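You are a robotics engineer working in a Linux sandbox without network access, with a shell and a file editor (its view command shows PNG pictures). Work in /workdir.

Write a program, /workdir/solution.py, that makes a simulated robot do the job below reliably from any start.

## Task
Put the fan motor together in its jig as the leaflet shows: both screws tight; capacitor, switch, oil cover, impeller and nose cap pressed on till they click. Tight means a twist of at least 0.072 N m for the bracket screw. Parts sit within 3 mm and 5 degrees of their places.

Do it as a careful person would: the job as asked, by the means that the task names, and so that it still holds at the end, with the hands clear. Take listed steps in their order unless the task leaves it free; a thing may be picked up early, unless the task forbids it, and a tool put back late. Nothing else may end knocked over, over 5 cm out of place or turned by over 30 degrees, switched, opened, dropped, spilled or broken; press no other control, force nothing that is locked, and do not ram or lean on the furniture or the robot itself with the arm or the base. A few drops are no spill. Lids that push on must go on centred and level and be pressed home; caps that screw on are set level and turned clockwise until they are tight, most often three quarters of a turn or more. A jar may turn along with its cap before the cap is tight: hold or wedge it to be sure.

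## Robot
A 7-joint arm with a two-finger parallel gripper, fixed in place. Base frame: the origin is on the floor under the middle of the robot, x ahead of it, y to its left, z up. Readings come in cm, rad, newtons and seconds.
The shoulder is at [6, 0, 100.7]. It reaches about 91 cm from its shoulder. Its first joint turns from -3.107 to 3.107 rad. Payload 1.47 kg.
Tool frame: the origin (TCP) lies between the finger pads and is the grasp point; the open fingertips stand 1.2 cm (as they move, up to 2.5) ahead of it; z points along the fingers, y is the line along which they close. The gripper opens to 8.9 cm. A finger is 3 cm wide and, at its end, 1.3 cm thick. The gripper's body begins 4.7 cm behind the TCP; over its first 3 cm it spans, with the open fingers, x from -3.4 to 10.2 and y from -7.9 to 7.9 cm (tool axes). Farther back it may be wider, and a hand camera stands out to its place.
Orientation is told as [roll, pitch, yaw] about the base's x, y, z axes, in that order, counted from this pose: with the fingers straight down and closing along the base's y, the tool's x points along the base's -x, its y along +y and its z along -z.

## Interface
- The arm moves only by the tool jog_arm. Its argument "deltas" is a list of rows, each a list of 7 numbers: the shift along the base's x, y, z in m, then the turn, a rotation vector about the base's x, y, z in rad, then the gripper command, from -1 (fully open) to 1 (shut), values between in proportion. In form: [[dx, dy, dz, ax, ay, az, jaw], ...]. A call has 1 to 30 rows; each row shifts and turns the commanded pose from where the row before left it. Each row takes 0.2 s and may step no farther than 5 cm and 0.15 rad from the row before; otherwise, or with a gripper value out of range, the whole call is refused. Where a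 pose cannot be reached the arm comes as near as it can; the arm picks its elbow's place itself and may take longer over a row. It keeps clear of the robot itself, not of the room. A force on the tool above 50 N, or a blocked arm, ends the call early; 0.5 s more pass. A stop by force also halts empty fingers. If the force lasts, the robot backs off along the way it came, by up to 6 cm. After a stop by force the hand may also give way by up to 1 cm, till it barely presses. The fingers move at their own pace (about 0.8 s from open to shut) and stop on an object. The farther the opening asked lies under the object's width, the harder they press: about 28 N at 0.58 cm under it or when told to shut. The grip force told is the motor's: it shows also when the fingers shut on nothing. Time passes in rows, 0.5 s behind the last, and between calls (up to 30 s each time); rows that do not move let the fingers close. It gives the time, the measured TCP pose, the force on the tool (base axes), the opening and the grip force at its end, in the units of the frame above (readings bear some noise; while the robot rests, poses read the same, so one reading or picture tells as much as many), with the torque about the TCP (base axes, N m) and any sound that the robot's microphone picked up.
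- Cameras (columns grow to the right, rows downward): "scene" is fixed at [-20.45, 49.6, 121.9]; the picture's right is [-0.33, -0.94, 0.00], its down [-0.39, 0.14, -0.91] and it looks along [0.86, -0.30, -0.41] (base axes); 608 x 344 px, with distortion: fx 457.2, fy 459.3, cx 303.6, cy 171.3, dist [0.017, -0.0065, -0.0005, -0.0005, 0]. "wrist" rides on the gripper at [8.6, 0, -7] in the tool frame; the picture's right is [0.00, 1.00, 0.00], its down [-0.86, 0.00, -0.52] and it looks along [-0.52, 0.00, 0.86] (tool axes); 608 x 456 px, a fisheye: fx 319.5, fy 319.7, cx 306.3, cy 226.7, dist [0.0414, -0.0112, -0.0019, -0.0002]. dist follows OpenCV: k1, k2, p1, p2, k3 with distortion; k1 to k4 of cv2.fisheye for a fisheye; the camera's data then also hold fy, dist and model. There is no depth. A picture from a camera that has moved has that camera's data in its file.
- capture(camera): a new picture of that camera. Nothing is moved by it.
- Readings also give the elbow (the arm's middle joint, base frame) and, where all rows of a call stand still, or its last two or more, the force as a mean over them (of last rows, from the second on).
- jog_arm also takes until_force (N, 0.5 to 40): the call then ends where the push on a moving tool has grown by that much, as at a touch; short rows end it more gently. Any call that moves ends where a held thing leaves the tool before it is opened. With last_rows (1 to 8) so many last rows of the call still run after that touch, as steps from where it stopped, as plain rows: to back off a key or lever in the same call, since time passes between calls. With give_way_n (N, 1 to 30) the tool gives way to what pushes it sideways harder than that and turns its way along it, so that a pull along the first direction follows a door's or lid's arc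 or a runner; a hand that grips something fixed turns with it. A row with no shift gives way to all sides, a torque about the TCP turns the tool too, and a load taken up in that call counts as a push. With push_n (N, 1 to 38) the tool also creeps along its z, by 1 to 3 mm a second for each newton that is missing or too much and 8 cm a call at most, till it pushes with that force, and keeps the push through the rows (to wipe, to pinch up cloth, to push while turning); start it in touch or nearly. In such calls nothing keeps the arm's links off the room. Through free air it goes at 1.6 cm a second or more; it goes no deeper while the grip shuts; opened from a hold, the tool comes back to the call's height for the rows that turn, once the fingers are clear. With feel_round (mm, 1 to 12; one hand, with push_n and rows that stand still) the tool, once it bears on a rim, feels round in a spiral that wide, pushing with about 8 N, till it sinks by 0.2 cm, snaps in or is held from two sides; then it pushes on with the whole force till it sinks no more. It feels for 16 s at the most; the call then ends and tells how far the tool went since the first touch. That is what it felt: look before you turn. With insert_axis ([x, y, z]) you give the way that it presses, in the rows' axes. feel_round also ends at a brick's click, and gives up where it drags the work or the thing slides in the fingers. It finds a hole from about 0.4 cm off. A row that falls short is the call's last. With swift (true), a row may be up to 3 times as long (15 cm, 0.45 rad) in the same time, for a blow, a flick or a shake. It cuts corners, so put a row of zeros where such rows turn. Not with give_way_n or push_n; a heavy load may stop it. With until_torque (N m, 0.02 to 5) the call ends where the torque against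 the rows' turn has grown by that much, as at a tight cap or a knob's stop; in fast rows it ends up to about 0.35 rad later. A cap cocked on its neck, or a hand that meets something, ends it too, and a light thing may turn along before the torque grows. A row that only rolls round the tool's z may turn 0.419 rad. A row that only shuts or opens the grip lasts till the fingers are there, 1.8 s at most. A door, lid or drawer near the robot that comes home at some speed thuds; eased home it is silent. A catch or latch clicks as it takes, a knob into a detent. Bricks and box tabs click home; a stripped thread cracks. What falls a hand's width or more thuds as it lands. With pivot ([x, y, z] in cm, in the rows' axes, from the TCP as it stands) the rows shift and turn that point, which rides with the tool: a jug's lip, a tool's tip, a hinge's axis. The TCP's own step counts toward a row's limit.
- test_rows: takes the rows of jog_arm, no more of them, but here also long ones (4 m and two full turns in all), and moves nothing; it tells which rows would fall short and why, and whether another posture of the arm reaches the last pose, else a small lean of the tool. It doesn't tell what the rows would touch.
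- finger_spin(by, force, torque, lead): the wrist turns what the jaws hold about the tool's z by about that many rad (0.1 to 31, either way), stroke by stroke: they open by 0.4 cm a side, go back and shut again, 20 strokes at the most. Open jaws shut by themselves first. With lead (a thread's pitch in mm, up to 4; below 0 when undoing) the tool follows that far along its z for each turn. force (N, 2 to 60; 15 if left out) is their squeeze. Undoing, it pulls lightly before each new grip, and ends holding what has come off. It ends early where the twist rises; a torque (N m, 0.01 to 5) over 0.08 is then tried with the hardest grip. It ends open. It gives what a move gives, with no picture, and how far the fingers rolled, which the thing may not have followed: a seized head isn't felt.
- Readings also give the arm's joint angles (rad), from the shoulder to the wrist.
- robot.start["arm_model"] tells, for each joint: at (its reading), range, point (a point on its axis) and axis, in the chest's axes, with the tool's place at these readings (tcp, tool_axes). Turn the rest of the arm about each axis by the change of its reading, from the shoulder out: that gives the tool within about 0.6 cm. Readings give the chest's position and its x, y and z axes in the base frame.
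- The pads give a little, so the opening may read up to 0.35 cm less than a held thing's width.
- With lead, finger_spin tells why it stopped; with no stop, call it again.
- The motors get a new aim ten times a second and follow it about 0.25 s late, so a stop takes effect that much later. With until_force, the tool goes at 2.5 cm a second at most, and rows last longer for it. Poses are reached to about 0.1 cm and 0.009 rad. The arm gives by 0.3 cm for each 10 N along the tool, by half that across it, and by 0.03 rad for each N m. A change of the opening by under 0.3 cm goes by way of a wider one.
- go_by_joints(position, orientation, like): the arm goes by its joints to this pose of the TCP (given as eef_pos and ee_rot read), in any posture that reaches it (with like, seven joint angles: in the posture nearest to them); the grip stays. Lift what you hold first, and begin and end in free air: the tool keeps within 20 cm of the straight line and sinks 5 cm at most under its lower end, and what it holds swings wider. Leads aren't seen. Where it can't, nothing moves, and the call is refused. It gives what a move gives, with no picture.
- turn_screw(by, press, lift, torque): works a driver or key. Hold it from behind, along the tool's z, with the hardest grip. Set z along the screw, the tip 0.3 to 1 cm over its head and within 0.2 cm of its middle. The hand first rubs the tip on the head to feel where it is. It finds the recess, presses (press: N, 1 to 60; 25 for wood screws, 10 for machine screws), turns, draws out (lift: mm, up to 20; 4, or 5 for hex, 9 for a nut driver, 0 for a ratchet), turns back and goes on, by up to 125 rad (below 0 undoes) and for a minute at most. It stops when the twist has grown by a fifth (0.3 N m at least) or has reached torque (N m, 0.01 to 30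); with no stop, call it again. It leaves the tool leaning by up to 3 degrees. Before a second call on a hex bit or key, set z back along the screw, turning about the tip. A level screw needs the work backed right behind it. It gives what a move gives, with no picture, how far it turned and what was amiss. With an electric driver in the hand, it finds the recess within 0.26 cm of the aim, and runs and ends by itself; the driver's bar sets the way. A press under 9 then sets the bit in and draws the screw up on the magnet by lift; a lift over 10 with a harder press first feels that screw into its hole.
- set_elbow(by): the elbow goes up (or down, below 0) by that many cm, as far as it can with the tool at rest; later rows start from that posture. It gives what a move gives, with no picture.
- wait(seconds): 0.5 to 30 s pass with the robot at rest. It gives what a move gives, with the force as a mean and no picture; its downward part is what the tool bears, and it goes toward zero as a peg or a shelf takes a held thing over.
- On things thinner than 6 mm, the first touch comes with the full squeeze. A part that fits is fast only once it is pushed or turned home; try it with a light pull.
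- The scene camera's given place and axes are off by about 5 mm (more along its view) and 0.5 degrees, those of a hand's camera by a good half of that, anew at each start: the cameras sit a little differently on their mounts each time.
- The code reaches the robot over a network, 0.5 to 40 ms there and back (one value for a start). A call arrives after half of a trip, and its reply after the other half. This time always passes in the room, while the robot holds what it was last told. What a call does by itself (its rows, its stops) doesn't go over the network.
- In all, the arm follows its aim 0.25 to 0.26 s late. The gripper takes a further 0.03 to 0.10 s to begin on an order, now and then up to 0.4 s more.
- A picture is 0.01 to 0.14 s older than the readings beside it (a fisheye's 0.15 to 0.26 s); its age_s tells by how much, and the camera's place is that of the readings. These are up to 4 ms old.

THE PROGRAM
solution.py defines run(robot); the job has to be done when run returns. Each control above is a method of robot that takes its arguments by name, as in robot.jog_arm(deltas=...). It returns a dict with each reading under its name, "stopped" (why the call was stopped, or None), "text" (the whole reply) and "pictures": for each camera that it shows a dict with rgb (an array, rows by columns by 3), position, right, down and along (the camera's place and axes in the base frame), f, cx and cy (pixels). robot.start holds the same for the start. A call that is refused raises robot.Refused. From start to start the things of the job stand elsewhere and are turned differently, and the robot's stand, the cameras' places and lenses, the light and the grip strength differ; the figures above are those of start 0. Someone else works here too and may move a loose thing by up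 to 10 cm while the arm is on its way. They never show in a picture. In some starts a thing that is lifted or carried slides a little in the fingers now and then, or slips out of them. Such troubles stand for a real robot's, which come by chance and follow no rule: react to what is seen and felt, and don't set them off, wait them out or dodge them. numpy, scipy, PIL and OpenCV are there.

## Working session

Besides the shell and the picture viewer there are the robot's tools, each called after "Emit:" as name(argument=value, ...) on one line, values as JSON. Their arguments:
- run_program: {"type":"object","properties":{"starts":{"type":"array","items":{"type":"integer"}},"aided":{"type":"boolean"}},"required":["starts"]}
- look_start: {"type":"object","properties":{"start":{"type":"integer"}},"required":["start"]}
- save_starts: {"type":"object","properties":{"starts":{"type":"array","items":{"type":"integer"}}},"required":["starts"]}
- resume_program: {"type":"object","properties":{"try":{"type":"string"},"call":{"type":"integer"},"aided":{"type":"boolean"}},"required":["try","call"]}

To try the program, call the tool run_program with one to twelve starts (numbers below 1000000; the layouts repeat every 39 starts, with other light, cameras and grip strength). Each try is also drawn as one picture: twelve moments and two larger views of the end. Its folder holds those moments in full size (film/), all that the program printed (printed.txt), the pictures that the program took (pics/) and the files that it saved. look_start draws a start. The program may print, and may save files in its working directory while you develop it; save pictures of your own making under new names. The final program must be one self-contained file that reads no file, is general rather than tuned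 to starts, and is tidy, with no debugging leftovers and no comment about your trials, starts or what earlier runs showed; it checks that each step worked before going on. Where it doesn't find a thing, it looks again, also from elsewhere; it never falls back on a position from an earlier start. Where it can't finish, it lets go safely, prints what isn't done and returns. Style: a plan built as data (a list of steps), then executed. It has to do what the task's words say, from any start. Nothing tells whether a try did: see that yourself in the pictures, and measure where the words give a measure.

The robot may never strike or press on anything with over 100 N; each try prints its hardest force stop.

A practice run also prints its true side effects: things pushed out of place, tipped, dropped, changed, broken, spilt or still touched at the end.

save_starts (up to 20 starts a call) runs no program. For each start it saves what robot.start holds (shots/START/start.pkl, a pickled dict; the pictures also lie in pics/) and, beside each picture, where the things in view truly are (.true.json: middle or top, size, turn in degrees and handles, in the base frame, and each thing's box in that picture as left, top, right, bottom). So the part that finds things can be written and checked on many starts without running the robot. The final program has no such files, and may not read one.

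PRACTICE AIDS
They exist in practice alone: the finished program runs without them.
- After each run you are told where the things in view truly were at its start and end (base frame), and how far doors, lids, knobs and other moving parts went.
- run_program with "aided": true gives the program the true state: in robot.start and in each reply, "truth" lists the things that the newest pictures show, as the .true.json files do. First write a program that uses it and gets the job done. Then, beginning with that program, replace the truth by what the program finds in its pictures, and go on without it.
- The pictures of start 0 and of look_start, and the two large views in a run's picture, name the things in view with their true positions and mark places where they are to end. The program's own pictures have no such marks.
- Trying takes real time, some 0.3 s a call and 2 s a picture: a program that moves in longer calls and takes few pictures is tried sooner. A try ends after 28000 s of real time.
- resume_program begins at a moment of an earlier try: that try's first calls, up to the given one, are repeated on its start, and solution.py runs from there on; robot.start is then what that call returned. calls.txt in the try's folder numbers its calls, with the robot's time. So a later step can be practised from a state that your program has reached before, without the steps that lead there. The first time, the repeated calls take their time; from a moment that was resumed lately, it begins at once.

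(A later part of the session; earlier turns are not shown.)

```bash
cd /workdir && sed -n 1,330p src/80_work.py
```

```text
# ---------------------------------------------------------------- handling parts

@dataclass(frozen=True)
class Stocktaking:
    """Finds the bench and the things on it."""

    def __str__(self):
        return "finding the parts"


@dataclass(frozen=True)
class Fitting:
    """Puts a part on the motor. Its place is told from another part's axis and from the jig's plate."""
    part: str
    on: str
    place: tuple
    depth: float                # how far above its place it first meets the motor
    drop: float = 0.0           # how far above its place it is let go
    shaft: float = None         # down to this height it follows the rotor's shaft, however that leans
    finish: str = None          # "click" or "screw"
    snug: float = 0.0           # from this height above its place it takes a push
    straddle: float = 0.0       # the fingers' opening for pressing it

    def __str__(self):
        return f"fitting the {self.part}"


@dataclass(frozen=True)
class Aligning:
    """Turns a fitted part, by its hub, till it points along the foot bracket."""
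    part: str
    hub: float                  # the hub's width
    height: float               # above this height over the part's foot the fingers have room

    def __str__(self):
        return f"aligning the {self.part}"


PLATE = TABLE + 1.2
SCREW_TRAVEL, HEAD, TIGHT = 0.5, 0.36, 0.08
STROKE, ASTRIDE = 90 * DEG, 1.7     # the hand's roll in one stroke on a screw, and its opening between strokes
ROUNDS, STRONG_GRIP = (12, 9, 6, 3, 3, 6, 6, 9, 9), 23.5    # strokes between tries, and the squeeze that a try takes
PECKS = np.concatenate([np.zeros((2, 3))] + [radius * ring(np.arange(count) * step * DEG) for radius, count, step in
                                             ((0.06, 3, 120), (0.11, 6, 60), (0.18, 8, 135), (0.26, 9, 160))])


class Hands:
    """Takes parts, carries them and sets them down."""

    def __init__(self, cell):
        self.cell, self.arm = cell, cell.arm
        self.transfer, self.down = None, EZ     # how the part was taken, and which way was down in the tool's axes
        self.outline, self.width = None, 0.0    # its edges as the camera saw them then, and the fingers' opening

    def site(self, kind, place, without, fits=FITS):
        return Site(kind, kind.upward(place), self.cell.relief(*without), self.arm.chain, fits)

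    def pick(self, thing, transfer):
        """Takes a thing as a transfer tells, after a last look from just above it."""
        cell, arm, fit_, width = self.cell, self.arm, transfer.fits[0], transfer.grips.width
        thing.pose, grip = transfer.poses[0], transfer.grip @ pose(fit_.aside * EY)
        arm.grip(fit_.opening(width))
        cell.travel(thing.pose @ grip @ pose(-2.5 * EZ))
        view = cell.view()
        share = fit([thing], [view], cell.others(thing), (0.04, 0.04, 0, 0, 0, 0.02), (5, 4, 3, 3), worth=6)
        if cell.gone(thing, [view]) or share < 0.28:
            raise Trouble(f"the {thing.name} has moved")
        goal = thing.pose @ grip
        if arm.jog(goal, 0.15, until_force=4) and norm(arm.tool[:3, 3] - goal[:3, 3]) > 0.15:
            raise Trouble(f"the fingers met something beside the {thing.name}")
        arm.trim(goal, 0.06, 2)
        hold = inverse(arm.tool) @ thing.pose
        hold[1, 3] = inverse(transfer.grip)[1, 3]
        arm.grip(0)
        if not width - 0.45 - 0.7 * transfer.grips.endwise < arm.opening < width + 0.2 or arm.opening < 0.12:
            raise Trouble(f"the fingers did not close on the {thing.name}")
        cell.held, cell.hold, self.transfer, self.down = thing, hold, transfer, -arm.tool[2, :3]
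        view, gripped = cell.view(), Thing(thing.name, thing.kind, arm.tool @ hold)
        slack = (0.2 if fit_.aside else 0.07, 0.05, 0.04, 0, 0, 0.015)
        fit([gripped], [view], cell.others(), slack, (6, 5, 4, 3, 3, 3), self.hold_axes(-EZ), self.pinch, 6)
        cell.hold, self.outline, self.width = inverse(arm.tool) @ gripped.pose, traced(gripped, view, cell.others()), arm.opening
        if arm.jog(shifted(arm.aim, 2.5 * EZ), 0.3, until_force=12):
            raise Trouble(f"the {thing.name} is stuck")
        if not self.check_hold():
            self.land(fit_.opening(width))
            raise Trouble(f"the {thing.name} has slipped in the fingers")

    def shove(self, thing):
        """Pushes a thing out of a tight spot with the shut fingers."""
        cell, arm = self.cell, self.arm
        start, shift = plan_shove(thing, cell.relief(), cell.relief(thing), arm.chain)
        arm.grip(0.1)
        cell.travel(start @ pose(-2.5 * EZ))
        if arm.jog(start, 0.15, until_force=4):
            raise Trouble(f"the fingers met something beside the {thing.name}")
        arm.jog(shifted(start, shift), 0.3, until_force=6)
        thing.pose = shifted(thing.pose, 0.9 * (arm.tool - start)[:3, 3] * (1, 1, 0))
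        arm.jog(shifted(arm.aim, -0.15 * shift))
        arm.jog(arm.aim @ pose(-2.5 * EZ), 0.5)

    @property
    def pinch(self):
        return apply(self.arm.tool, EZ * (fingertip(self.arm.opening) - 0.5))

    def hold_axes(self, down):
        across = self.arm.tool[:3, 1]
        down = unit(down - across * (down @ across))
        return np.c_[cross(across, down), across, down]

    def between_pads(self, thing):
        """Would the fingers hold a thing at its pose?"""
        opening = self.arm.opening
        x, y, z = apply(inverse(self.arm.tool) @ thing.pose, thing.kind.shape.skin(0.1)).T
        return ((np.abs(x) < 1.5) & (np.abs(y) > opening / 2 - 0.15) & (z < fingertip(opening) - 0.03)).any()

    def check_hold(self):
        """Looks how the part sits in the fingers: as it did, or slid down between them, or swung round.
        Tells whether it is held well enough to be fitted."""
        cell, view = self.cell, self.cell.view()
        thing, tool = cell.held, self.arm.tool

        def tried(start, slack, down=-EZ, slide=0.0, twist=0.0):
            axes = self.hold_axes(down)
            trial = Thing(thing.name, thing.kind, nudged(start, np.r_[axes[:, 2] * slide, axes[:, 1] * twist], self.pinch),
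                          self.outline)
            share = fit([trial], [view], cell.others(), slack, (5, 4, 3, 2, 2, 2), axes, self.pinch, 12)
            return share * (not (slide or twist) or self.between_pads(trial)), trial.pose

        place, slides = tool @ cell.hold, np.arange(0.2, min(3.2, thing.kind.size + 0.2), 0.35)
        steady = tried(place, (0.02, 0.02, 0.01, 0, 0, 0.005))[0], place
        slid = max((tried(place, (0.03, 0.03, 0.3, 0, 0, 0.01), *way)
                    for way in product((-EZ, tool[:3, :3] @ self.down), slides)), key=first)
        swung = max((tried(start, (0.1, 0.05, 0.3, 0.01, 0.2, 0.03), twist=twist)
                     for start, twist in product((place, slid[1]), (-0.5, -0.2, 0.2, 0.5))), key=first)
        share, place = slid if slid[0] > 1.2 * steady[0] else steady
        straight = share > max(0.2, 0.65 * swung[0])
        if straight or swung[0] > 0.35:
            cell.hold, self.down = inverse(tool) @ (place if straight else swung[1]), -tool[2, :3]
        return straight and self.arm.opening > self.width - 0.25

    def height_over(self, place):
        return (self.arm.tool @ self.cell.hold)[2, 3] - place[2, 3]

    def let_go(self, opening):
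        """Opens the fingers and draws them back."""
        cell, arm = self.cell, self.arm
        cell.held.pose, cell.held = arm.tool @ cell.hold, None
        arm.grip(opening)
        arm.jog(arm.aim @ pose(-2.5 * EZ), 0.5)

    def lose(self):
        """Takes the held part to have fallen straight down."""
        cell, place = self.cell, self.arm.tool @ self.cell.hold
        cell.held.pose = shifted(place, -EZ * cell.relief().headroom(place, cell.held.kind.shape.skin(0.3)))
        cell.held = None

    def land(self, opening):
        """Lowers the held part till it bears, and lets it go."""
        arm, cell = self.arm, self.cell
        fall = cell.relief().headroom(arm.tool @ cell.hold, cell.held.kind.shape.skin(0.3))
        if fall > 0.7:
            arm.jog(shifted(arm.aim, (0.5 - fall) * EZ), 0.3, until_force=4)
        arm.jog(shifted(arm.aim, (TABLE - self.pinch[2]) * EZ), 0.08, until_force=2.5)
        self.let_go(opening)

    def set_down(self, goal, opening):
        """Sets the held part on the bench, with the tool at about a pose."""
        self.cell.travel(shifted(goal, 3 * EZ))
        self.check_hold()
        self.land(opening)

    def set_aside(self):
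        """Sets the held part down on a free stretch of the bench: as it can lie, or else as it is held."""
        cell = self.cell
        for grip, as_held in product((inverse(cell.hold), self.transfer.grip), (False, True)):
            grips, rests = self.transfer.grips.only(grip), [(self.arm.tool @ inverse(grip))[:3, :3]] if as_held else None
            for sites in spare_sites(cell.held.kind, cell.relief(), self.arm.chain, rests=rests):
                cost, which, fit_, site = min(((*site.best(grips, grips.way)[:, 0], site) for site in sites),
                                              key=first, default=(np.inf, 0, 0, None))
                if cost < np.inf:
                    return self.set_down(site.poses[int(which)] @ grip, FITS[int(fit_)].opening(grips.width))
        raise Trouble(f"there is no place to put the {cell.held.name} down")

    def push(self, force, depth):
        """Pushes down with a force, by a depth at most. Returns how far the hand sank."""
        before = self.arm.tool[2, 3]
        self.arm.jog(shifted(self.arm.aim, -EZ * (depth + 0.03 * force)), 0.06, until_force=force)
        return before - self.arm.tool[2, 3]

    def lower(self, path, step):
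        """Lowers the held part along a path of its poses, feeling round wherever it bears too early."""
        cell, arm, end, clicks = self.cell, self.arm, path[-1], self.arm.clicks
        tools = [place @ inverse(cell.hold) for place in path]
        if not step.drop:
            tools.append(shifted(tools[-1], -0.45 * EZ))
        heights = [tool[2, 3] for tool in tools][::-1]
        offset, centre, lowest, pecks = 0 * EZ, 0 * EZ, np.inf, 0
        arm.jog(tools[0], 0.3, until_force=4)
        arm.trim(tools[0])
        while pecks < len(PECKS):
            ahead = [tool for tool in tools if tool[2, 3] < arm.aim[2, 3] - 0.02]
            touched = any(arm.jog(shifted(tool, offset), 0.08, until_force=3) for tool in ahead)
            height = self.height_over(end)
            if step.snug and height < step.snug and arm.clicks == clicks:
                if self.push(9, height + 0.2) > 0.085 or height < 0.25 or step.shaft is not None:
                    if arm.clicks == clicks:
                        self.push(20, self.height_over(end) + 0.4)
                    if arm.clicks > clicks or step.shaft is not None:
                        return
                    break
            if not touched or height < 0.17 or arm.clicks > clicks:
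                return
            if height > step.depth + 0.6:
                break
            if height < lowest - 0.25:
                centre, lowest, pecks = offset, height, 0
            rise = 0.3 if step.snug else 0.18
            offset, pecks, z = centre + PECKS[pecks], pecks + 1, arm.tool[2, 3] + rise
            again = pose([np.interp(z, heights, [tool[i, 3] for tool in tools][::-1]) for i in (0, 1)] + [z], tools[0][:3, :3])
            arm.jog(shifted(arm.aim, rise * EZ))
            arm.jog(shifted(again, offset))
            arm.trim(shifted(again, offset), 0.035, 1)
        raise Trouble(f"the {step.part} does not go in")

    def upright_pose(self, point, opening, without, bearings):
        """A pose for the upright hand with its fingertips at a point, with the most room round it."""
        tools = pose(point + EZ * fingertip(opening), aimed(np.array(bearings), 0.0))
        joints, strain = self.arm.chain.strains(tools)
        room = sum(self.cell.relief(*without).headroom(tools, hand_points(opening), margin) > -0.25 for margin in (0, 0.3, 0.8))
        merit = np.where(np.abs(joints[:, 6]) < 2.1, room - 0.2 * strain, -9)
        if merit.max() < 0.5:
            raise Trouble("the hand has no room over the motor")
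        return tools[merit.argmax()]

    def press(self, thing, step, seat, clicks):
        """Presses a part home from above: once, and then harder till more than so many clicks have been heard."""
        arm, opening, skin = self.arm, step.straddle, thing.kind.shape.skin(0.1)
        top = apply(seat, EZ * skin[np.abs(skin[:, 1]) >= opening / 2, 2].max())
        bearings = heading(self.cell.things["foot bracket"].pose) + np.arange(4) * 90 * DEG
        goal = self.upright_pose(top, opening, [thing, self.cell.things["rotor"]][:1 + (not opening)], bearings)
        arm.grip(opening)
        self.cell.travel(shifted(goal, (thing.pose[2, 3] - seat[2, 3] + 1.5) * EZ))
        arm.trim(arm.aim)
        arm.jog(shifted(goal, -0.5 * EZ), 0.08, until_force=3)
        for force in (22, 30, 38):
            self.push(force, max(0, arm.tool[2, 3] - goal[2, 3]) + 0.3)
            arm.jog(shifted(arm.tool, 0.3 * EZ))
            if arm.clicks > clicks:
                break
        arm.jog(shifted(arm.aim, 2 * EZ))

    def feel(self, goal, opening):
        """Brings the fingertips down near a pose till they touch. Returns how far above the pose's they are then."""
        arm = self.arm
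        arm.grip(opening)
        arm.jog(shifted(goal, 0.4 * EZ), 0.3, until_force=3)
        if not arm.jog(shifted(goal, -0.7 * EZ), 0.05, until_force=2.5):
            raise Trouble("the fingertips feel nothing")
        return arm.tool[2, 3] - goal[2, 3] + fingertip(ASTRIDE) - fingertip(opening)

    def wind(self, middle, strokes):
        """Turns a screw by some strokes of the fingertips, and then tries it. Tells whether it resists as a tight
        one does, which a weak grip cannot feel; None if the fingers lost hold of it."""
        arm, resists = self.arm, None
        arm.jog(shifted(middle, 0.2 * EZ))
        with suppress(Slip):
            for count, rise in ((strokes, -0.02), (0, 0.02)):
                start = shifted(middle, rise * EZ) @ pose(yaw=-STROKE / 2)
                arm.grip(ASTRIDE)
                arm.jog(start)
                arm.trim(start)
                arm.ratchet(STROKE, count)
            arm.grip(0)
            if arm.opening > 0.3:
                strong = arm.reply["finger_force"] > STRONG_GRIP
                resists = arm.follow(start @ pose(yaw=np.linspace(0, STROKE, 5)[1:]), until_torque=TIGHT) and strong
        arm.grip(ASTRIDE)
        arm.jog(shifted(arm.aim, 0.3 * EZ))
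        arm.jog(shifted(middle, 1.5 * EZ))
        return resists

    def screw_in(self, screw):
        """Turns a screw in with the fingertips. Tells whether, with its head down, it has twice been felt to be tight."""
        cell, arm, bracket = self.cell, self.arm, self.cell.things["top bracket"]
        spot = np.r_[screw.pose[:2, 3], apply(bracket.pose, 1.33 * EZ)[2]]
        middle = self.upright_pose(spot, ASTRIDE, [screw], heading(bracket.pose) + np.array([0, np.pi]))
        arm.grip(ASTRIDE + 0.6)
        cell.travel(shifted(middle, 1.5 * EZ))
        rounds, tight = list(ROUNDS), 0
        for _ in range(2 * len(ROUNDS)):
            arm.trim(arm.aim)
            level = self.feel(middle, ASTRIDE + 0.6)
            if level > 0.35:
                raise Trouble(f"the fingers do not come down beside the {screw.name}")
            resists = self.wind(shifted(middle, level * EZ), 6 if tight else rounds[0])
            if resists is not None:
                rounds.pop(0)
            if resists is not False or not rounds:
                head = self.feel(shifted(middle, (level + 0.55) * EZ), 0.1) + 0.55
                arm.jog(shifted(middle, 1.5 * EZ))
                if head < HEAD - 0.2:
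                    raise Lost(f"the {screw.name} is not in its hole")
                down = head < HEAD + 0.12
                tight += bool(resists and down)
                if tight == 2 or (down and not rounds):
                    return tight == 2
                if not rounds:
                    break
        raise Trouble(f"the {screw.name} does not go down")

    def twirl(self, thing, step, angle):
        """Turns a part about the shaft by its hub."""
        arm, opening = self.arm, step.hub + 1.2
        spot = apply(thing.pose, step.height * EZ)
        goal = self.upright_pose(spot, step.hub, [thing], np.arange(12) * 30 * DEG)
        arm.grip(opening)
        self.cell.travel(shifted(goal, 0.3 * EZ))
        arm.trim(goal)
        arm.grip(step.hub - 0.3)
        arm.jog(goal @ pose(yaw=-angle), until_torque=0.3)
        arm.grip(opening)
        arm.jog(shifted(arm.aim, 4 * EZ))


# ---------------------------------------------------------------- the assembly

class Assembly:
    """Carries out steps, each till it is seen to be done."""
```

```bash
cd /workdir && sed -n 331,600p src/80_work.py; cat src/90_plan.py
```

```text
    def __init__(self, robot):
        self.cell = Cell(robot)
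        self.arm, self.hands = self.cell.arm, Hands(self.cell)
        self.shunned, self.fast = {}, set()         # grips that failed, and parts that have clicked or been screwed down
        self.clicks = 0                             # the clicks that were heard before the last part was put on

    def seat(self, step):
        things = self.cell.things
        yaw = heading(things["jig" if step.on == "jig" else "foot bracket"].pose)
        return pose((*things[step.on].pose[:2, 3], PLATE), yaw=yaw) @ pose(step.place)

    def path(self, step, axes):
        """A part's poses on its way down to where it is let go."""
        seat, heights = self.seat(step), [step.depth + 0.35, step.drop]
        if step.shaft is not None:
            heights[1:1] = [h for h in (step.shaft, step.shaft - 0.4) if h > step.drop]
        path = []
        for height in heights:
            place = seat[:3, 3] + height * EZ
            if step.shaft is not None and height >= step.shaft:
                foot, axis = self.cell.things["rotor"].pose[:3, [3, 2]].T
                place = foot + axis * (place[2] - foot[2]) / axis[2]
            path.append(pose(place, axes))
        return path

    def plan(self, thing, goal, without=()):
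        """The next transfer that brings a thing nearer to a pose, as if some things were not there,
        and whether it ends there."""
        start = self.hands.site(thing.kind, thing.pose, [thing, *without], FITS + DRAWING_FITS)
        end = self.hands.site(thing.kind, goal, [thing, *without])
        return plan_transfer(thing.kind, start, end, self.shunned.get(thing.name, ()))

    def plan_removal(self, thing, avoided):
        """A transfer that takes a thing to a free stretch of the bench, away from some points."""
        start = self.hands.site(thing.kind, thing.pose, [thing], FITS + DRAWING_FITS)
        for sites in spare_sites(thing.kind, self.cell.relief(), self.arm.chain, avoided):
            best = Transfer()
            for site in sorted(sites, key=lambda site: abs(site.poses[0, 2, 2] - start.poses[0, 2, 2]))[:12]:
                found = best_transfer(thing.kind, start, site, best.cost - 0.3, self.shunned.get(thing.name, ()))
                best = found if found.grips else best
            if best.grips:
                return best
        return Transfer()

    def obstacle(self, thing, goal, cost):
        """A loose part whose removal makes a thing's transfer possible or much easier, or None."""
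        spots = np.array([thing.middle, apply(goal, thing.kind.middle)])
        near = [(norm((other.middle - spots)[:, :2]).min() - 0.5 * other.kind.size, other) for other in self.cell.loose
                if other is not thing and other.kind is not SCREWDRIVER]
        near = [other for gap, other in sorted(near, key=first) if gap < 12]
        if not near or self.plan(thing, goal, near)[0].cost > min(cost - 1.5, 99):
            return None
        movable = []
        for other in near[:5]:
            if self.plan_removal(other, spots).grips:
                movable.append(other)
                if self.plan(thing, goal, [other])[0].cost < min(cost - 1.5, 99):
                    return other
        return movable[0] if len(movable) > 1 and self.plan(thing, goal, movable)[0].cost < cost == np.inf else None

    @contextmanager
    def trying(self, thing, transfer):
        """Shuns a transfer's grip from now on if it leads to trouble."""
        try:
            yield
        except Trouble:
            self.shunned.setdefault(thing.name, []).append(transfer.grip)
            raise

    def fetch(self, thing, goal):
        """Makes the next move that brings a thing nearer to a pose. Once the hand holds it for that pose,
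        returns the transfer."""
        cell = self.cell
        for other in [other for other in cell.loose if other is not thing and cell.gone(other, cell.seen)]:
            cell.locate(other.name)
        bare, skin = Relief(cell.bench, cell.room.leaflet), thing.kind.shape.skin(0.3)
        obstacle = next((other for other in cell.loose if other is not thing and other.kind is not SCREWDRIVER
                         and bare.adding([other]).headroom(shifted(goal, 0.2 * EZ), skin, 0.3) < 0), None)
        transfer, direct = (Transfer(), False) if obstacle else self.plan(thing, goal)
        if not obstacle and transfer.cost > 4.5:
            obstacle = self.obstacle(thing, goal, transfer.cost)
        if obstacle:
            avoided = np.array([thing.middle, apply(goal, thing.kind.middle)])
            thing = cell.locate(obstacle.name)
            transfer, direct = self.plan_removal(thing, avoided), False
        if not transfer.grips:
            transfer, direct = self.plan_removal(thing, [thing.middle]), False
        if not transfer.grips:
            return self.hands.shove(thing)
        with self.trying(thing, transfer):
            self.hands.pick(thing, transfer)
            if not direct:
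                self.hands.set_down(transfer.poses[1] @ inverse(cell.hold), transfer.opening(1))
        return transfer if direct else None

    def put_on(self, thing, step, transfer):
        """Brings the held part down on its place and lets it go. One that slips out over it may have fallen into it."""
        cell, arm, hands = self.cell, self.arm, self.hands
        path, self.clicks = self.path(step, transfer.poses[1][:3, :3]), arm.clicks
        try:
            cell.travel(shifted(path[0], 1.2 * EZ) @ inverse(cell.hold))
            if not hands.check_hold():
                raise Trouble(f"the {thing.name} does not sit in the fingers as it should")
            hands.lower(path, step)
        except Slip:
            off = (arm.tool @ cell.hold - path[-1])[:3, 3]
            if norm(off[:2]) < 0.8 and (thing.kind is not SCREW or off[2] < step.depth - 0.3):
                cell.fitted.append(thing)
            raise
        cell.fitted.append(thing)
        hands.let_go(transfer.opening(1))

    def follow_motor(self, views, parts):
        """Fits the parts that are on the motor to some views: the foot bracket has play in the jig."""
        others, before = self.cell.others(), parts[0].pose
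        fit(parts[:1], views, others, (0.2, 0.2, 0, 0, 0, 0.04), (6, 4, 3, 2, 1.5, 1, 1))
        for part in parts[1:]:
            part.pose = parts[0].pose @ inverse(before) @ part.pose
            if part.kind is ROTOR:
                fit([part], views, others, (0.03, 0.03, 0, 0.05, 0.05, 0), (6, 4, 3, 2, 1.5, 1), about=part.pose[:3, 3])
            else:
                fit([part], views, others, (0.05, 0.05, 0, 0, 0, 0.01), (2, 1.5, 1))

    def inspect(self, step, raised=0.35):
        """Looks at the motor from two sides, or more while in doubt, and makes sure that a part is in its place,
        or raised above it by so much at most."""
        cell, thing = self.cell, self.cell.things[step.part]
        spot, folds = apply(self.seat(step), thing.kind.middle), thing.kind.folds or np.inf
        views = cell.look_round(spot, 19, 1, cell.fitted)
        while len(views) < 4:
            views.append(cell.look_at(spot, 19, unlike=views, without=cell.fitted))
            if cell.fitted[0] is not thing:
                self.follow_motor(views, cell.fitted[:-1])
            seat, trials = self.seat(step), []
            spin = heading(thing.pose) - wrap(heading(thing.pose) - heading(seat), 2 * np.pi / min(folds, 360))
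            for height in np.arange(-SCREW_TRAVEL * (thing.kind is SCREW), step.depth + 0.3, 0.5):
                trial = Thing(thing.name, thing.kind, pose(seat[:3, 3] + height * EZ, yaw=spin))
                share = fit([trial], views, cell.others(thing), (0.15, 0.15, 0.3, 0.05, 0.05, 0.05), (5, 4, 3, 2, 1.5, 1))
                off = inverse(seat) @ trial.pose
                placed = norm(off[:2, 3]) < 0.3 and off[2, 2] > np.cos(8 * DEG) and off[2, 3] < raised
                trials.append((share * colour_match(trial, views, cell.others(thing)) * (1 + 0.15 * placed), placed, trial))
            score, placed, trial = max(trials, key=first)
            if placed and score > 0.14:
                break
        cell.seen, placed, off = views, placed and score > 0.1, inverse(seat) @ trial.pose
        if thing.kind is SCREW:
            thing.pose = shifted(seat, -EZ * SCREW_TRAVEL * (thing in self.fast))
        elif not placed and thing in self.fast:
            thing.pose = pose(seat[:3, 3], yaw=spin)
        elif not placed:
            thing.pose = trial.pose if score > 0.1 else thing.pose
            raise Lost(f"the {thing.name} is not in its place")
        elif thing.kind is ROTOR or off[2, 3] > 0.35:
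            thing.pose = trial.pose
        else:
            thing.pose = pose((*trial.pose[:2, 3], seat[2, 3]), yaw=heading(trial.pose))

    def finish(self, step):
        """Makes a part fast that has been let go on the motor, and checks it."""
        thing, clicked = self.cell.things[step.part], self.arm.clicks > self.clicks
        if step.finish == "screw":
            self.inspect(step)
            if not self.hands.screw_in(thing):
                print(f"The {thing.name} could not be felt to be tight.")
        if step.finish == "click" and not clicked:
            self.inspect(step, step.snug)
        if step.finish == "click" and (step.shaft is None or not clicked):
            self.hands.press(thing, step, self.seat(step), self.clicks)
        if step.finish == "screw" or (step.finish == "click" and self.arm.clicks > self.clicks):
            self.fast.add(thing)
        self.inspect(step)

    def take_stock(self, _):
        self.cell.take_stock(self.cell.learn_bench())
        return True

    def fit_part(self, step):
        """Makes the next move with a part. Tells whether it is fast in its place."""
        if self.cell.things.get(step.part) not in self.cell.fitted:
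            thing = self.cell.locate(step.part)
            transfer = self.fetch(thing, shifted(self.seat(step), step.drop * EZ))
            if not transfer:
                return False
            with self.trying(thing, transfer):
                self.put_on(thing, step, transfer)
        self.finish(step)
        return True

    def align(self, step):
        """Looks which way a fitted part points, and turns it if need be. Tells whether it pointed the right way."""
        cell, thing = self.cell, self.cell.things[step.part]
        views, period = cell.look_round(thing.middle, 24, 2, cell.fitted), 2 * np.pi / thing.kind.folds
        self.follow_motor(views, cell.fitted)
        trials = [Thing(thing.name, thing.kind, thing.pose @ pose(yaw=yaw)) for yaw in np.arange(0, period, 6 * DEG)]
        shares = [fit([trial], views, cell.others(thing), (0.1, 0.1, 0.05, 0, 0, 0.1), (8, 6, 4, 3, 2, 1)) for trial in trials]
        if max(shares) < 0.25:
            raise Trouble(f"the {thing.name} is not to be seen in its place")
        thing.pose = trials[np.argmax(shares)].pose
        off = wrap(heading(cell.things["foot bracket"].pose) - heading(thing.pose), period)
        if abs(off) > 2.5 * DEG:
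            self.hands.twirl(thing, step, off)
        return abs(off) <= 2.5 * DEG

    def recover(self):
        """Frees the hand after trouble."""
        cell, arm = self.cell, self.arm
        arm.call("wait", seconds=1.0)
        if cell.held and arm.opening > 0.12:
            self.hands.set_aside()
            return
        if cell.held:
            self.hands.lose()
        arm.grip(arm.opening + 0.8)
        arm.jog(arm.aim @ pose(-2 * EZ), 0.5)

    def carry_out(self, step):
        """Makes a step's moves till it is done, and starts afresh after trouble."""
        cell, troubles = self.cell, 0
        move = {Stocktaking: self.take_stock, Fitting: self.fit_part, Aligning: self.align}[type(step)]
        for _ in range(16):
            try:
                if troubles and cell.held:
                    self.recover()
                if move(step):
                    return
            except (Trouble, ValueError) as trouble:
                print(f"Trouble in {step}: {trouble}.")
                troubles += 1
                if isinstance(trouble, Lost) and cell.fitted[-1] not in self.fast:
                    cell.fitted.pop()
                if isinstance(trouble, Slip) and cell.held:
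                    self.hands.lose()
                if troubles > 7:
                    raise
                if not cell.held and not isinstance(trouble, NoWay):
                    with suppress(Trouble):
                        self.recover()
        raise Trouble(f"{step} comes to no end")

    def stand_clear(self):
        """Puts down what the hand holds and takes the hand away from the bench."""
        cell, arm = self.cell, self.arm
        if cell.held:
            with suppress(Trouble):
                self.recover()
        with suppress(Trouble):
            if cell.held:
                self.hands.land(arm.opening + 0.8)
            if cell.room:
                cell.travel(cell.bench @ pose((-2, -6, 24), aimed(90 * DEG, 0.0)))


# ---------------------------------------------------------------- the plan

PLAN = [
    Stocktaking(),
    Fitting("foot bracket", "jig", (0, 0, 0), 0.6),
    Fitting("switch", "foot bracket", (0, 4.6, 0.6), 0.7, finish="click", snug=0.95, straddle=1.1),
    Fitting("capacitor", "foot bracket", (0, -4.5, 0.6), 0.7, finish="click", snug=0.95),
    Fitting("plain bush", "foot bracket", (0, 0, 0.4), 0.8),
    Fitting("stator", "foot bracket", (0, 0, 1.35), 3.8),
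    Fitting("rotor", "plain bush", (0, 0, 0.45), 4.4),
    Fitting("spacer", "rotor", (0, 0, 4.3), 6.8, drop=0.7, shaft=2.2),
    Fitting("top bracket", "foot bracket", (0, 0, 5.1), 6.0, shaft=4.6),
    Fitting("first screw", "top bracket", (-4, 0, 5.3), 1.15, finish="screw"),
    Fitting("second screw", "top bracket", (4, 0, 5.3), 1.15, finish="screw"),
    Fitting("flanged bush", "top bracket", (0, 0, 5.55), 5.5, shaft=1.6),
    Fitting("oil cover", "rotor", (0, 0, 6.45), 4.6, shaft=0, finish="click", snug=1.0, straddle=1.4),
    Fitting("impeller", "rotor", (0, 0, 7.8), 3.3, shaft=0, finish="click", snug=2.0, straddle=1.0),
    Fitting("nose cap", "rotor", (0, 0, 10.0), 1.1, shaft=0, finish="click", snug=0.6),
    Aligning("impeller", 3.2, 1.45),
]


def run(robot):
    assembly, left = Assembly(robot), list(PLAN)
    try:
        while left:
            assembly.carry_out(left[0])
            print(f"Done: {left.pop(0)}.")
    except (Trouble, ValueError) as trouble:
        print(f"Stopped: {trouble}. Not done: {', '.join(map(str, left))}.")
    assembly.stand_clear()
```

```bash
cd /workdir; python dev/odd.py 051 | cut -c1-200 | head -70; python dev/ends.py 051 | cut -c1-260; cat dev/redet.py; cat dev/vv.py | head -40
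```

```text
== 051_start65
[39] 205s 479 404
[79] 288s 479 404
[92] pick capacitor cost 5.0 w 3.36 tilts [-23, -23] gaps .3 1.5 .6 to [-13. .48 .71] q7 [-1.7 0 ]
[102] gripped v27 look .67 fit .55 n 61 tilt 90.0 te [ .09 -.29 -.09] tilt 90
[105] hold v28 w 3.45 True steady .72 slid .72 swung .72 moved [ 0 0 -0.] [0 0 0.] tilt 90.0 te [ .16 -.24 -.11] tilt 90
[110] hold v29 w 3.45 True steady .47 slid .41 swung .63 moved [0 0 0.] [ 0 0 0.] tilt 90.0 te [-.23 -.16 -.11] tilt 90
[193] 499s 479 391
[248] 578s 479 391
[291] 632s 479 391
[328] 693s 479 391
[367] 750s 479 391
[407] 812s 479 382
[473] 934s 479 390
[606] run_down True L.01 -(z-.06 w.88 F28)[21] L-.02 -(z-.04 w.88 F28)[-103] L-.01 *23(z-.02 w.88 F28)[15] H.36 L-.01 *26(z-.03 w.88 F28)[7] H.37
[613] 1382s 479 361
[754] run_down True L-.02 *41(z-.03 w.90 F26)[69] H.64 L-.01 -(z-.03 w.89 F28)[9,-50] L.01 *28(z-.03 w.87 F28)[4] H.34 L.01 *33(z-.04 w.88 F27)[3] H.35
[761] inspect v119 second screw True score .15 [0 0 -.5] tilt .0 te [-.03 .06 0 ] tilt 0 foot [ .08 -.02]
[761] 1825s 479 366
[800] 1895s 479 366
[845] 1977s 479 366
[882] 2049s 479 367
[922] 2109s 479 367
[928] align v153 True .49 yaw -.7 [np.float64(-1.0311072415231295)]
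[928] 2117s 479 367
== 051_start67
[53] 261s 555 535
[75] hold v22 w 1.19 True steady .27 slid .40 swung .42 moved [-.05 0 .36] [0 0 .5] tilt .2 te [ .02 .03 -.27] tilt 2
[198] lower 29 touches [ .01 -.09 .73] F[0 0 0] | [-.01 .04 .43] F[ 0 0 -2] | [-.02 0 .49] F[-1 0 -2] | [0 .23 .83] F[0 0 0] | [ 0 -.05 .81] F[-1 0 -2] | [.21 .03 .85] F[
[198] ## Trouble in fitting the foot bracket: the foot bracket does not go in.
[199] SETASIDE foot bracket
[203] hold v23 w 1.19 True steady .34 slid .37 swung .43 moved [ 0 0 0.] [ 0 0 -0.] tilt .2 te [-.08 -.05 -.35] tilt 1
[263] 504s 555 515
[342] 609s 555 515
[420] 720s 555 515
[442] ## Trouble in fitting the plain bush: the held thing left the tool; the commanded pose is now the measured one.
[458] inspect v68 plain bush False score .00 [ .22 -.08 .81] tilt .1 te [ .79 -18.27 -2.41] tilt 0 foot [-.07 .09]
[458] ## Trouble in fitting the plain bush: the plain bush is not in its place.
[467] examine plain bush v70 False .01 [.15 .01 3.21] tilt .1 te [ .79 -18.27 -2.41] tilt 0
[518] 868s 555 508
[570] ## Trouble in fitting the stator: stopped in row 1: the held thing left the tool; the commanded pose is now the measured one.
[580] 971s 555 502
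[619] 1029s 555 499
[660] 1093s 555 481
[753] lower 17 touches [.06 .01 .34] F[-1 0 0] | [-.01 .06 .19] F[0 0 1] | [.04 .01 .19] F[0 0 1] | [0 -.11 .6 ] F[-1 1 1] | [.06 .01 .57] F[-1 0 0] | [-.16 .07 .14] F[ 0
[761] 1227s 555 483
[921] run_down True L-.02 *65(z-.02 w.93 F27)[-139] H.62 L-.02 -(z-.02 w.90 F27)[-19,79] L-.02 *0(z-.01 w.88 F28)[-154] H.39 L-.01 *22(z.04 w.86 F27)[-157] H.38
[928] 1700s 555 487
[1078] run_down True L-.00 -(z-.03 w.88 F28)[2,-157] L-.00 -(z-.04 w.89 F27)[-116,-157] L-.00 *4(z-.01 w.89 F28)[5,-156] H.39 L-.00 *10(z-.04 w.89 F27)[-21] H.35
[1085] 2214s 555 487
[1130] 2268s 555 487
[1174] 2334s 555 488
[1212] 2405s 555 488
[1253] 2467s 555 488
[1270] twirl -2.7 ['-(z-.01 w3.20 F6)[]']
[1270] align v171 False .63 yaw 1.6 [np.float64(-1.0145606905676594)]
[1276] align v173 True .61 yaw -1.0 [np.float64(-1.0145606905676594)]
[1276] 2490s 555 488
== 051_start72
[52] 256s 555 534
[73] ## Trouble in fitting the foot bracket: the held thing left the tool; the commanded pose is now the measured one.
[110] 344s 555 535
[124] GONE switch v32
[124] ## Trouble in fitting the switch: the switch has moved.
[206] 493s 555 534
[288] 617s 555 534
[306] ## Trouble in fitting the plain bush: stopped in row 9: the held thing left the tool; the commanded pose is now the measured one.
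[349] 695s 555 534
[390] 767s 555 526
[428] 833s 555 522
051_start65 foot [.13 .12 . ] t0 y-1 | bush [ .13 -.03 . ] t0 | stat [.06 .04 . ] t0 | roto [ .13 -.03 . ] t0 | spac [.2 .04 . ] t0 | brac [ .13 -.03 . ] t0 y-0 | bush [.06 .04 . ] t0 | capa [-.08 .02 -. ] t0 y-1 | scre [.1 .05 . ] t0 | swit [ .2 -.03 . ] t0 y
051_start67 foot [.12 .1 . ] t0 y-1 | bush [.12 .  . ] t0 | stat [.12 .  . ] t0 | roto [.12 .  . ] t0 | spac [.22 .  . ] t0 | brac [.12 .  . ] t0 y-2 | bush [.12 .  . ] t0 | capa [-.08 .  -. ] t0 y-1 | swit [.22 .  . ] t0 y-1 | cove [.12 .  . ] t0 | impe [.92 
051_start72 foot [.03 .1 . ] t0 y-1 | bush [ .03 -.04 . ] t0 | stat [.03 .1 . ] t0 | roto [-.05 .03 . ] t0 | spac [.03 .1 . ] t0 | brac [.03 .1 . ] t0 y1 | bush [.03 .1 . ] t0 | capa [-.04 .01 -. ] t0 y-1 | scre [.07 .1 . ] t0 | swit [.17 .03 . ] t0 y-1 | cove
051_start73 foot [ .13 .16 -. ] t0 y-1 | bush [ .13 .02 -. ] t0 | stat [ .13 .02 -. ] t0 | roto [ .13 .02 -. ] t0 | spac [ .13 .02 -. ] t0 | brac [ .13 .02 -. ] t0 y1 | bush [ .2  .09 -. ] t0 | capa [.06 .07 . ] t0 y-1 | scre [.09 .02 . ] t0 | scre [ .1  .09 -
051_start74 foot [ .03 .16 -. ] t0 y0 | bush [ .1  .09 -. ] t0 | stat [ .03 .16 -. ] t0 | roto [ .03 .16 -. ] t1 | spac [ .1  .09 -. ] t1 | brac [ .03 .16 -. ] t0 y1 | bush [ .03 .16 -. ] t0 | capa [ .1  .06 -. ] t0 y0 | scre [.06 .09 . ] t0 | scre [-.01 .08 -
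051_start76 foot [ .03 .1 -. ] t0 y-1 | bush [ .1 -.11 -. ] t0 | stat [ .17 -.04 -. ] t0 | roto [ .1 -.11 -. ] t0 | spac [ .1 -.11 -. ] t0 | brac [ .1 -.11 -. ] t0 y-1 | bush [ .1 -.11 -. ] t0 | capa [ .03 -.06 . ] t0 y-1 | scre [ .06 -.1  . ] t0 | scre [ .07 
051_start77 foot [ .01 .2 -. ] t0 y0 | bush [ .01 .1 -. ] t0 | stat [ .01 .1 -. ] t0 | roto [ .01 .1 -. ] t0 | spac [-.09 .1 -. ] t0 | brac [ .01 .1 -. ] t0 y0 | bush [ .01 .1 -. ] t0 | capa [ .01 .1 -. ] t0 y0 | scre [ .01 .1 -. ] t0 | scre [.01 .1 . ] t0 | s
# redet.py run:name:v1,v2[:radius]  -> re-run the close look on saved views
exec(open('/workdir/dev/lib.py').read())
use('vv'); use('fake')
TN={'foot bracket':'motor foot bracket','stator':'wound stator','spacer':'shaft spacer','top bracket':'motor top bracket','first screw':'bracket screw','second screw':'bracket screw','impeller':'fan impeller','capacitor':'run capacitor','switch':'speed switch','screwdriver':'green cross screwdriver'}
def err(th,truth):
    sk=th.kind.shape.skin(.1); c=apply(th.pose,(sk.min(0)+sk.max(0))/2); T=[t for t in truth if t['name']==TN.get(th.name,th.name)]
    own='tilt %.1f'%(np.arccos(th.pose[2,2].clip(-1,1))/DEG)
    if not T: return own
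    t=min(T,key=lambda t:norm(t['centre']-c)); return own+' te %s tilt %s'%((np.array(t['centre'])-c).round(2),t['tilt'])
def redet(run,name,ns,top=3,stock=False):
    A,c,r,S=cellat(run,ns[-1]); c.green=S['green']; VD=[vload(run,n,S) for n in ns]; views=[v for v,_ in VD]; truth=[t for _,D in VD for t in D['truth']]
    T=[t for t in truth if t['name']==TN.get(name,name)]; old=c.things.get(name)
    spot=min(T,key=lambda t:norm(views[-1].project(np.array(t['centre']))-(304,170)))['centre']
    F=find(name,LOOSE[name],views,c.others(old),c.ground(old),WHOLE_BENCH if stock else c.area_round(np.array(spot),LOOSE[name].size+2.5),c.chance)
    print(run,name,ns,' | '.join('%.2f %s'%(s,err(t,truth)) for s,t in F[:top])); return F,views,c
if __name__=='__main__':
    a=sys.argv[1].split(':'); ns=[int(x) for x in a[2].split(',')] if '-' not in a[2] else list(range(int(a[2].split('-')[0]),int(a[2].split('-')[1])+1)); redet(a[0],a[1].replace('_',' '),ns,stock=len(ns)>6)
exec(open('/workdir/dev/lib.py').read())
KINDS={**LOOSE,**{n:k for n,(k,_) in FIXTURES.items()}}
def rundir(r):
    return r if os.path.isdir(r) else sorted(glob.glob(f'/workdir/runs/{r}*'))[-1]
def state(r,tag='stock'):
    r=rundir(r)
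    for f in [f'{r}/state_{tag}.pkl']+sorted(glob.glob(f'{r}/state_*.pkl')):
        if os.path.exists(f): return pickle.load(open(f,'rb'))
def vload(r,n,S=None,paint=True):
    r=rundir(r); S=S or state(r); D=pickle.load(open(f'{r}/v%03d.pkl'%n,'rb')); p=dict(D['picture']); p['rgb']=cv2.imdecode(p['rgb'],1)
    v=View(p,D['tool'],D['opening'],S['mount'])
    if paint: v.paint(S['bench'],S['green'],S['leaflet'])
    D['T']={k:Thing(k,KINDS[k],P) for k,P in D['things'].items()}
    if D['held']: D['T'][D['held']].pose=D['tool']@D['hold']
    return v,D
def crop(v,centre,r,size=400,things=(),others=(),raw=True):
    c=v.project(np.asarray(centre,float)); r=int(r*320/norm(centre-v.eye)); k=size/(2*r)
    M=np.array([[k,0,size/2-k*c[0]],[0,k,size/2-k*c[1]]]); im=cv2.warpAffine(v.rgb,M,(size,size),flags=cv2.INTER_CUBIC); r0=im.copy()
    for t,col in zip(things,[(255,0,255),(0,255,255),(255,255,0),(0,255,0)]*4):
        P=visible_edges(t,v,[o for o in others if o.name!=t.name])[0]
        if len(P):
            for p in v.project(apply(t.pose,P))@M[:,:2].T+M[:,2]: cv2.circle(im,tuple(p.round().astype(int).tolist()),1,col,-1)
    return [r0,im] if raw else [im]
if __name__=='__main__':
    # vv.py run n:name[:radius] ...
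    ims=[]; size=int(os.environ.get('SZ',320))
    for a in sys.argv[2:]:
        n,*rest=a.split(':'); v,D=vload(sys.argv[1],int(n),paint=False)
        if not rest: ims.append(cv2.resize(v.rgb,(size,size*3//4),interpolation=cv2.INTER_AREA)); continue
        th=[t for k,t in D['T'].items() if k.startswith(rest[0])][0]
        ims+=crop(v,th.middle,float(rest[1]) if len(rest)>1 else 1.5*th.kind.size,size,[th],D['T'].values(),raw=not os.environ.get('NORAW'))
    grid(ims,int(os.environ.get('COLS',4)))
```

```bash
cd /workdir && SZ=300 python dev/vv.py 051_start75 75:stator 76:stator 77:stator 80:stator; cat dev/lib.py | head -30; cat dev/fake.py | head -50
```

```text
import glob,pickle,sys,time,os,json
for _f in sorted(glob.glob('/workdir/src/*.py')): exec(compile(open(_f).read(),_f,'exec'))
np.set_printoptions(suppress=True,precision=3,linewidth=200)
def grid(ims,cols,out='/workdir/tmp/a.png',scale=1):
    if scale!=1: ims=[cv2.resize(i,None,fx=scale,fy=scale,interpolation=cv2.INTER_AREA if scale<1 else cv2.INTER_CUBIC) for i in ims]
    h=max(i.shape[0] for i in ims); w=max(i.shape[1] for i in ims)
    S=np.zeros(((len(ims)+cols-1)//cols*h,cols*w,3),np.uint8)
    for k,i in enumerate(ims): S[k//cols*h:k//cols*h+i.shape[0],k%cols*w:k%cols*w+i.shape[1]]=i
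    cv2.imwrite(out,S[:,:,::-1])
def toolof(D): return pose(D['eef_pos'],Rotation.from_euler('xyz',D['ee_rot']).as_matrix()@Arm.READINGS)
def viewof(D,mount=np.eye(4)): return View(D['pictures']['wrist'],toolof(D),D['gripper_width'],mount)
def survey(s): return pickle.load(open(sorted(glob.glob(f'/workdir/runs/*_start{s}/survey.pkl'))[-1],'rb'))
S15=[0,1,2,3,4,6,10,13,16,18,20,22,29,33,37]
def loaded(s):
    B,st,out=survey(s); m,fp=pickle.load(open(f'/workdir/tmp/cal{s}.pkl','rb'))
    return [viewof(D,m) for D in out],fp,out
def mosaic(views,J,z=0,box=(-42,38,-16,28),ppc=8):
    us=np.arange(box[0],box[1],1/ppc); vs=np.arange(box[3],box[2],-1/ppc); P=apply(J,lattice(vs,us,[z])[:,[1,0,2]]).reshape(len(vs),len(us),3)
    tot=0;cnt=1e-30
    for v in views:
        im,seen=v.flatten(v.rgb.astype(np.float32),P); w=(seen>.99)*np.exp(-norm((P-v.eye)[...,:2])**2/20.,dtype=np.float64)+(seen>.99)*1e-25; tot=tot+im*w[...,None]; cnt=cnt+w
    return np.ascontiguousarray((tot/cnt[...,None]).astype(np.uint8))
def use(n): exec(open(f'/workdir/dev/{n}.py').read().rsplit("\nif __name__",1)[0].replace("exec(open('/workdir/dev/lib.py').read())",""),globals())
# kinematic dry run of the whole plan from a saved stock: fake.py run|layout
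exec(open('/workdir/dev/lib.py').read())
use('vv')
def stock(a):
    if '_' in a: return state(a)
    s=int(a); B,st,out=survey(s); T=dict(pickle.load(open(f'/workdir/tmp/det{s}.pkl','rb')))
    return dict(start=st,bench=T['jig'],leaflet=pickle.load(open(f'/workdir/tmp/leaf{s}.pkl','rb'))[0],things=T)
LINE=[]
class Rb:
    class Refused(Exception): pass
    def __init__(s,st):
        s.start=dict(st); s.ch=Chain(st); s.q=np.array(st['joint angles']); s.T=toolof(st); s.w=8.85; s.n=0
    def rep(s,stop=None):
        s.n+=1
        return {'eef_pos':s.T[:3,3],'ee_rot':Rotation.from_matrix(s.T[:3,:3]@Arm.READINGS).as_euler('xyz'),'joint angles':s.q,'gripper_width':s.w,'text':'','stopped':stop}
    def wait(s,**k): return s.rep()
    def go_by_joints(s,position,orientation,like):
        s.T=pose(position,Rotation.from_euler('xyz',orientation).as_matrix()@Arm.READINGS); s.q=np.array(like); return s.rep()
    def jog_arm(s,deltas,**k):
        for i,d in enumerate(deltas):
            s.T=pose(s.T[:3,3]+np.array(d[:3])*100,turn(d[3:6])@s.T[:3,:3])
            if i%5==4: s.q=s.ch.solve(s.T[None],s.q)[0][0]
        (q,),(ok,)=s.ch.solve(s.T[None],s.q)
        if not ok: LINE.append('jog!%s %s from %s'%(q.round(2),[f.name for f in __import__('traceback').extract_stack()[-7:-2]],s.q.round(2)))
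        s.q=q; s.w=max(4.45*(1-d[6])-.05,s.obj if d[6]==1 else 0); return s.rep('asked' if 'until_torque' in k else None)
def dry(a):
    S=stock(a); r=Rb(S['start']); A=Assembly(r); c=A.cell; h=A.hands; t0=time.time()
    c.room=Relief.of_room(S['bench'],c.arm.chain.shoulder,S['leaflet']); c.things={n:Thing(n,KINDS[n],p) for n,p in S['things'].items()}
    class V:
        def __init__(s): s.eye=(c.arm.tool@LENS)[:3,3]
    c.view=V; h.push=lambda *a:0; c.gone=lambda *a:False; h.check_hold=lambda *a:True; globals()['fit']=lambda *a,**k:1; globals()['traced']=lambda *a:None
    c.examine=lambda t:bool(c.look_round(t.middle,17+.6*t.kind.size,without=[t]))
    pk=h.pick
    def pick(t,tr):
        r.obj=tr.grips.width; tl=[np.copysign(np.arccos(-(p@tr.grip)[2,2].clip(-1,1)),(p@tr.grip)[2,0])/DEG for p in tr.poses]
        far=norm((tr.poses[1]-c.bench)[:2,3])>7
        if far or tr.cost>2.5: LINE.append('%s%s c%.1f t%.0f/%.0f g%.2f/%.2f'%(t.name[:4],'>spare'*int(far),tr.cost,*tl,tr.fits[0].gap+10*tr.fits[0].aside+100*tr.grips.endwise,tr.fits[1].gap))
        pk(t,tr)
    h.pick=pick
    def sd(goal,opening): c.travel(shifted(goal,3*EZ)); c.arm.jog(goal); h.let_go(opening)
    h.set_down=sd
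    h.lower=lambda path,step:[c.arm.jog(p@inverse(c.hold)) for p in path]
    def finish(step):
        t=c.things[step.part]; t.pose=shifted(t.pose,-EZ*step.drop); c.look_round(t.middle,19,without=[t,*c.fitted]); c.fitted.append(t)
        if step.finish=='click': h.press(t,step,A.seat(step),-1)
        return True
    A.finish=finish
    nl=c.next_leg
    def next_leg(g):
        x=nl(g)
```

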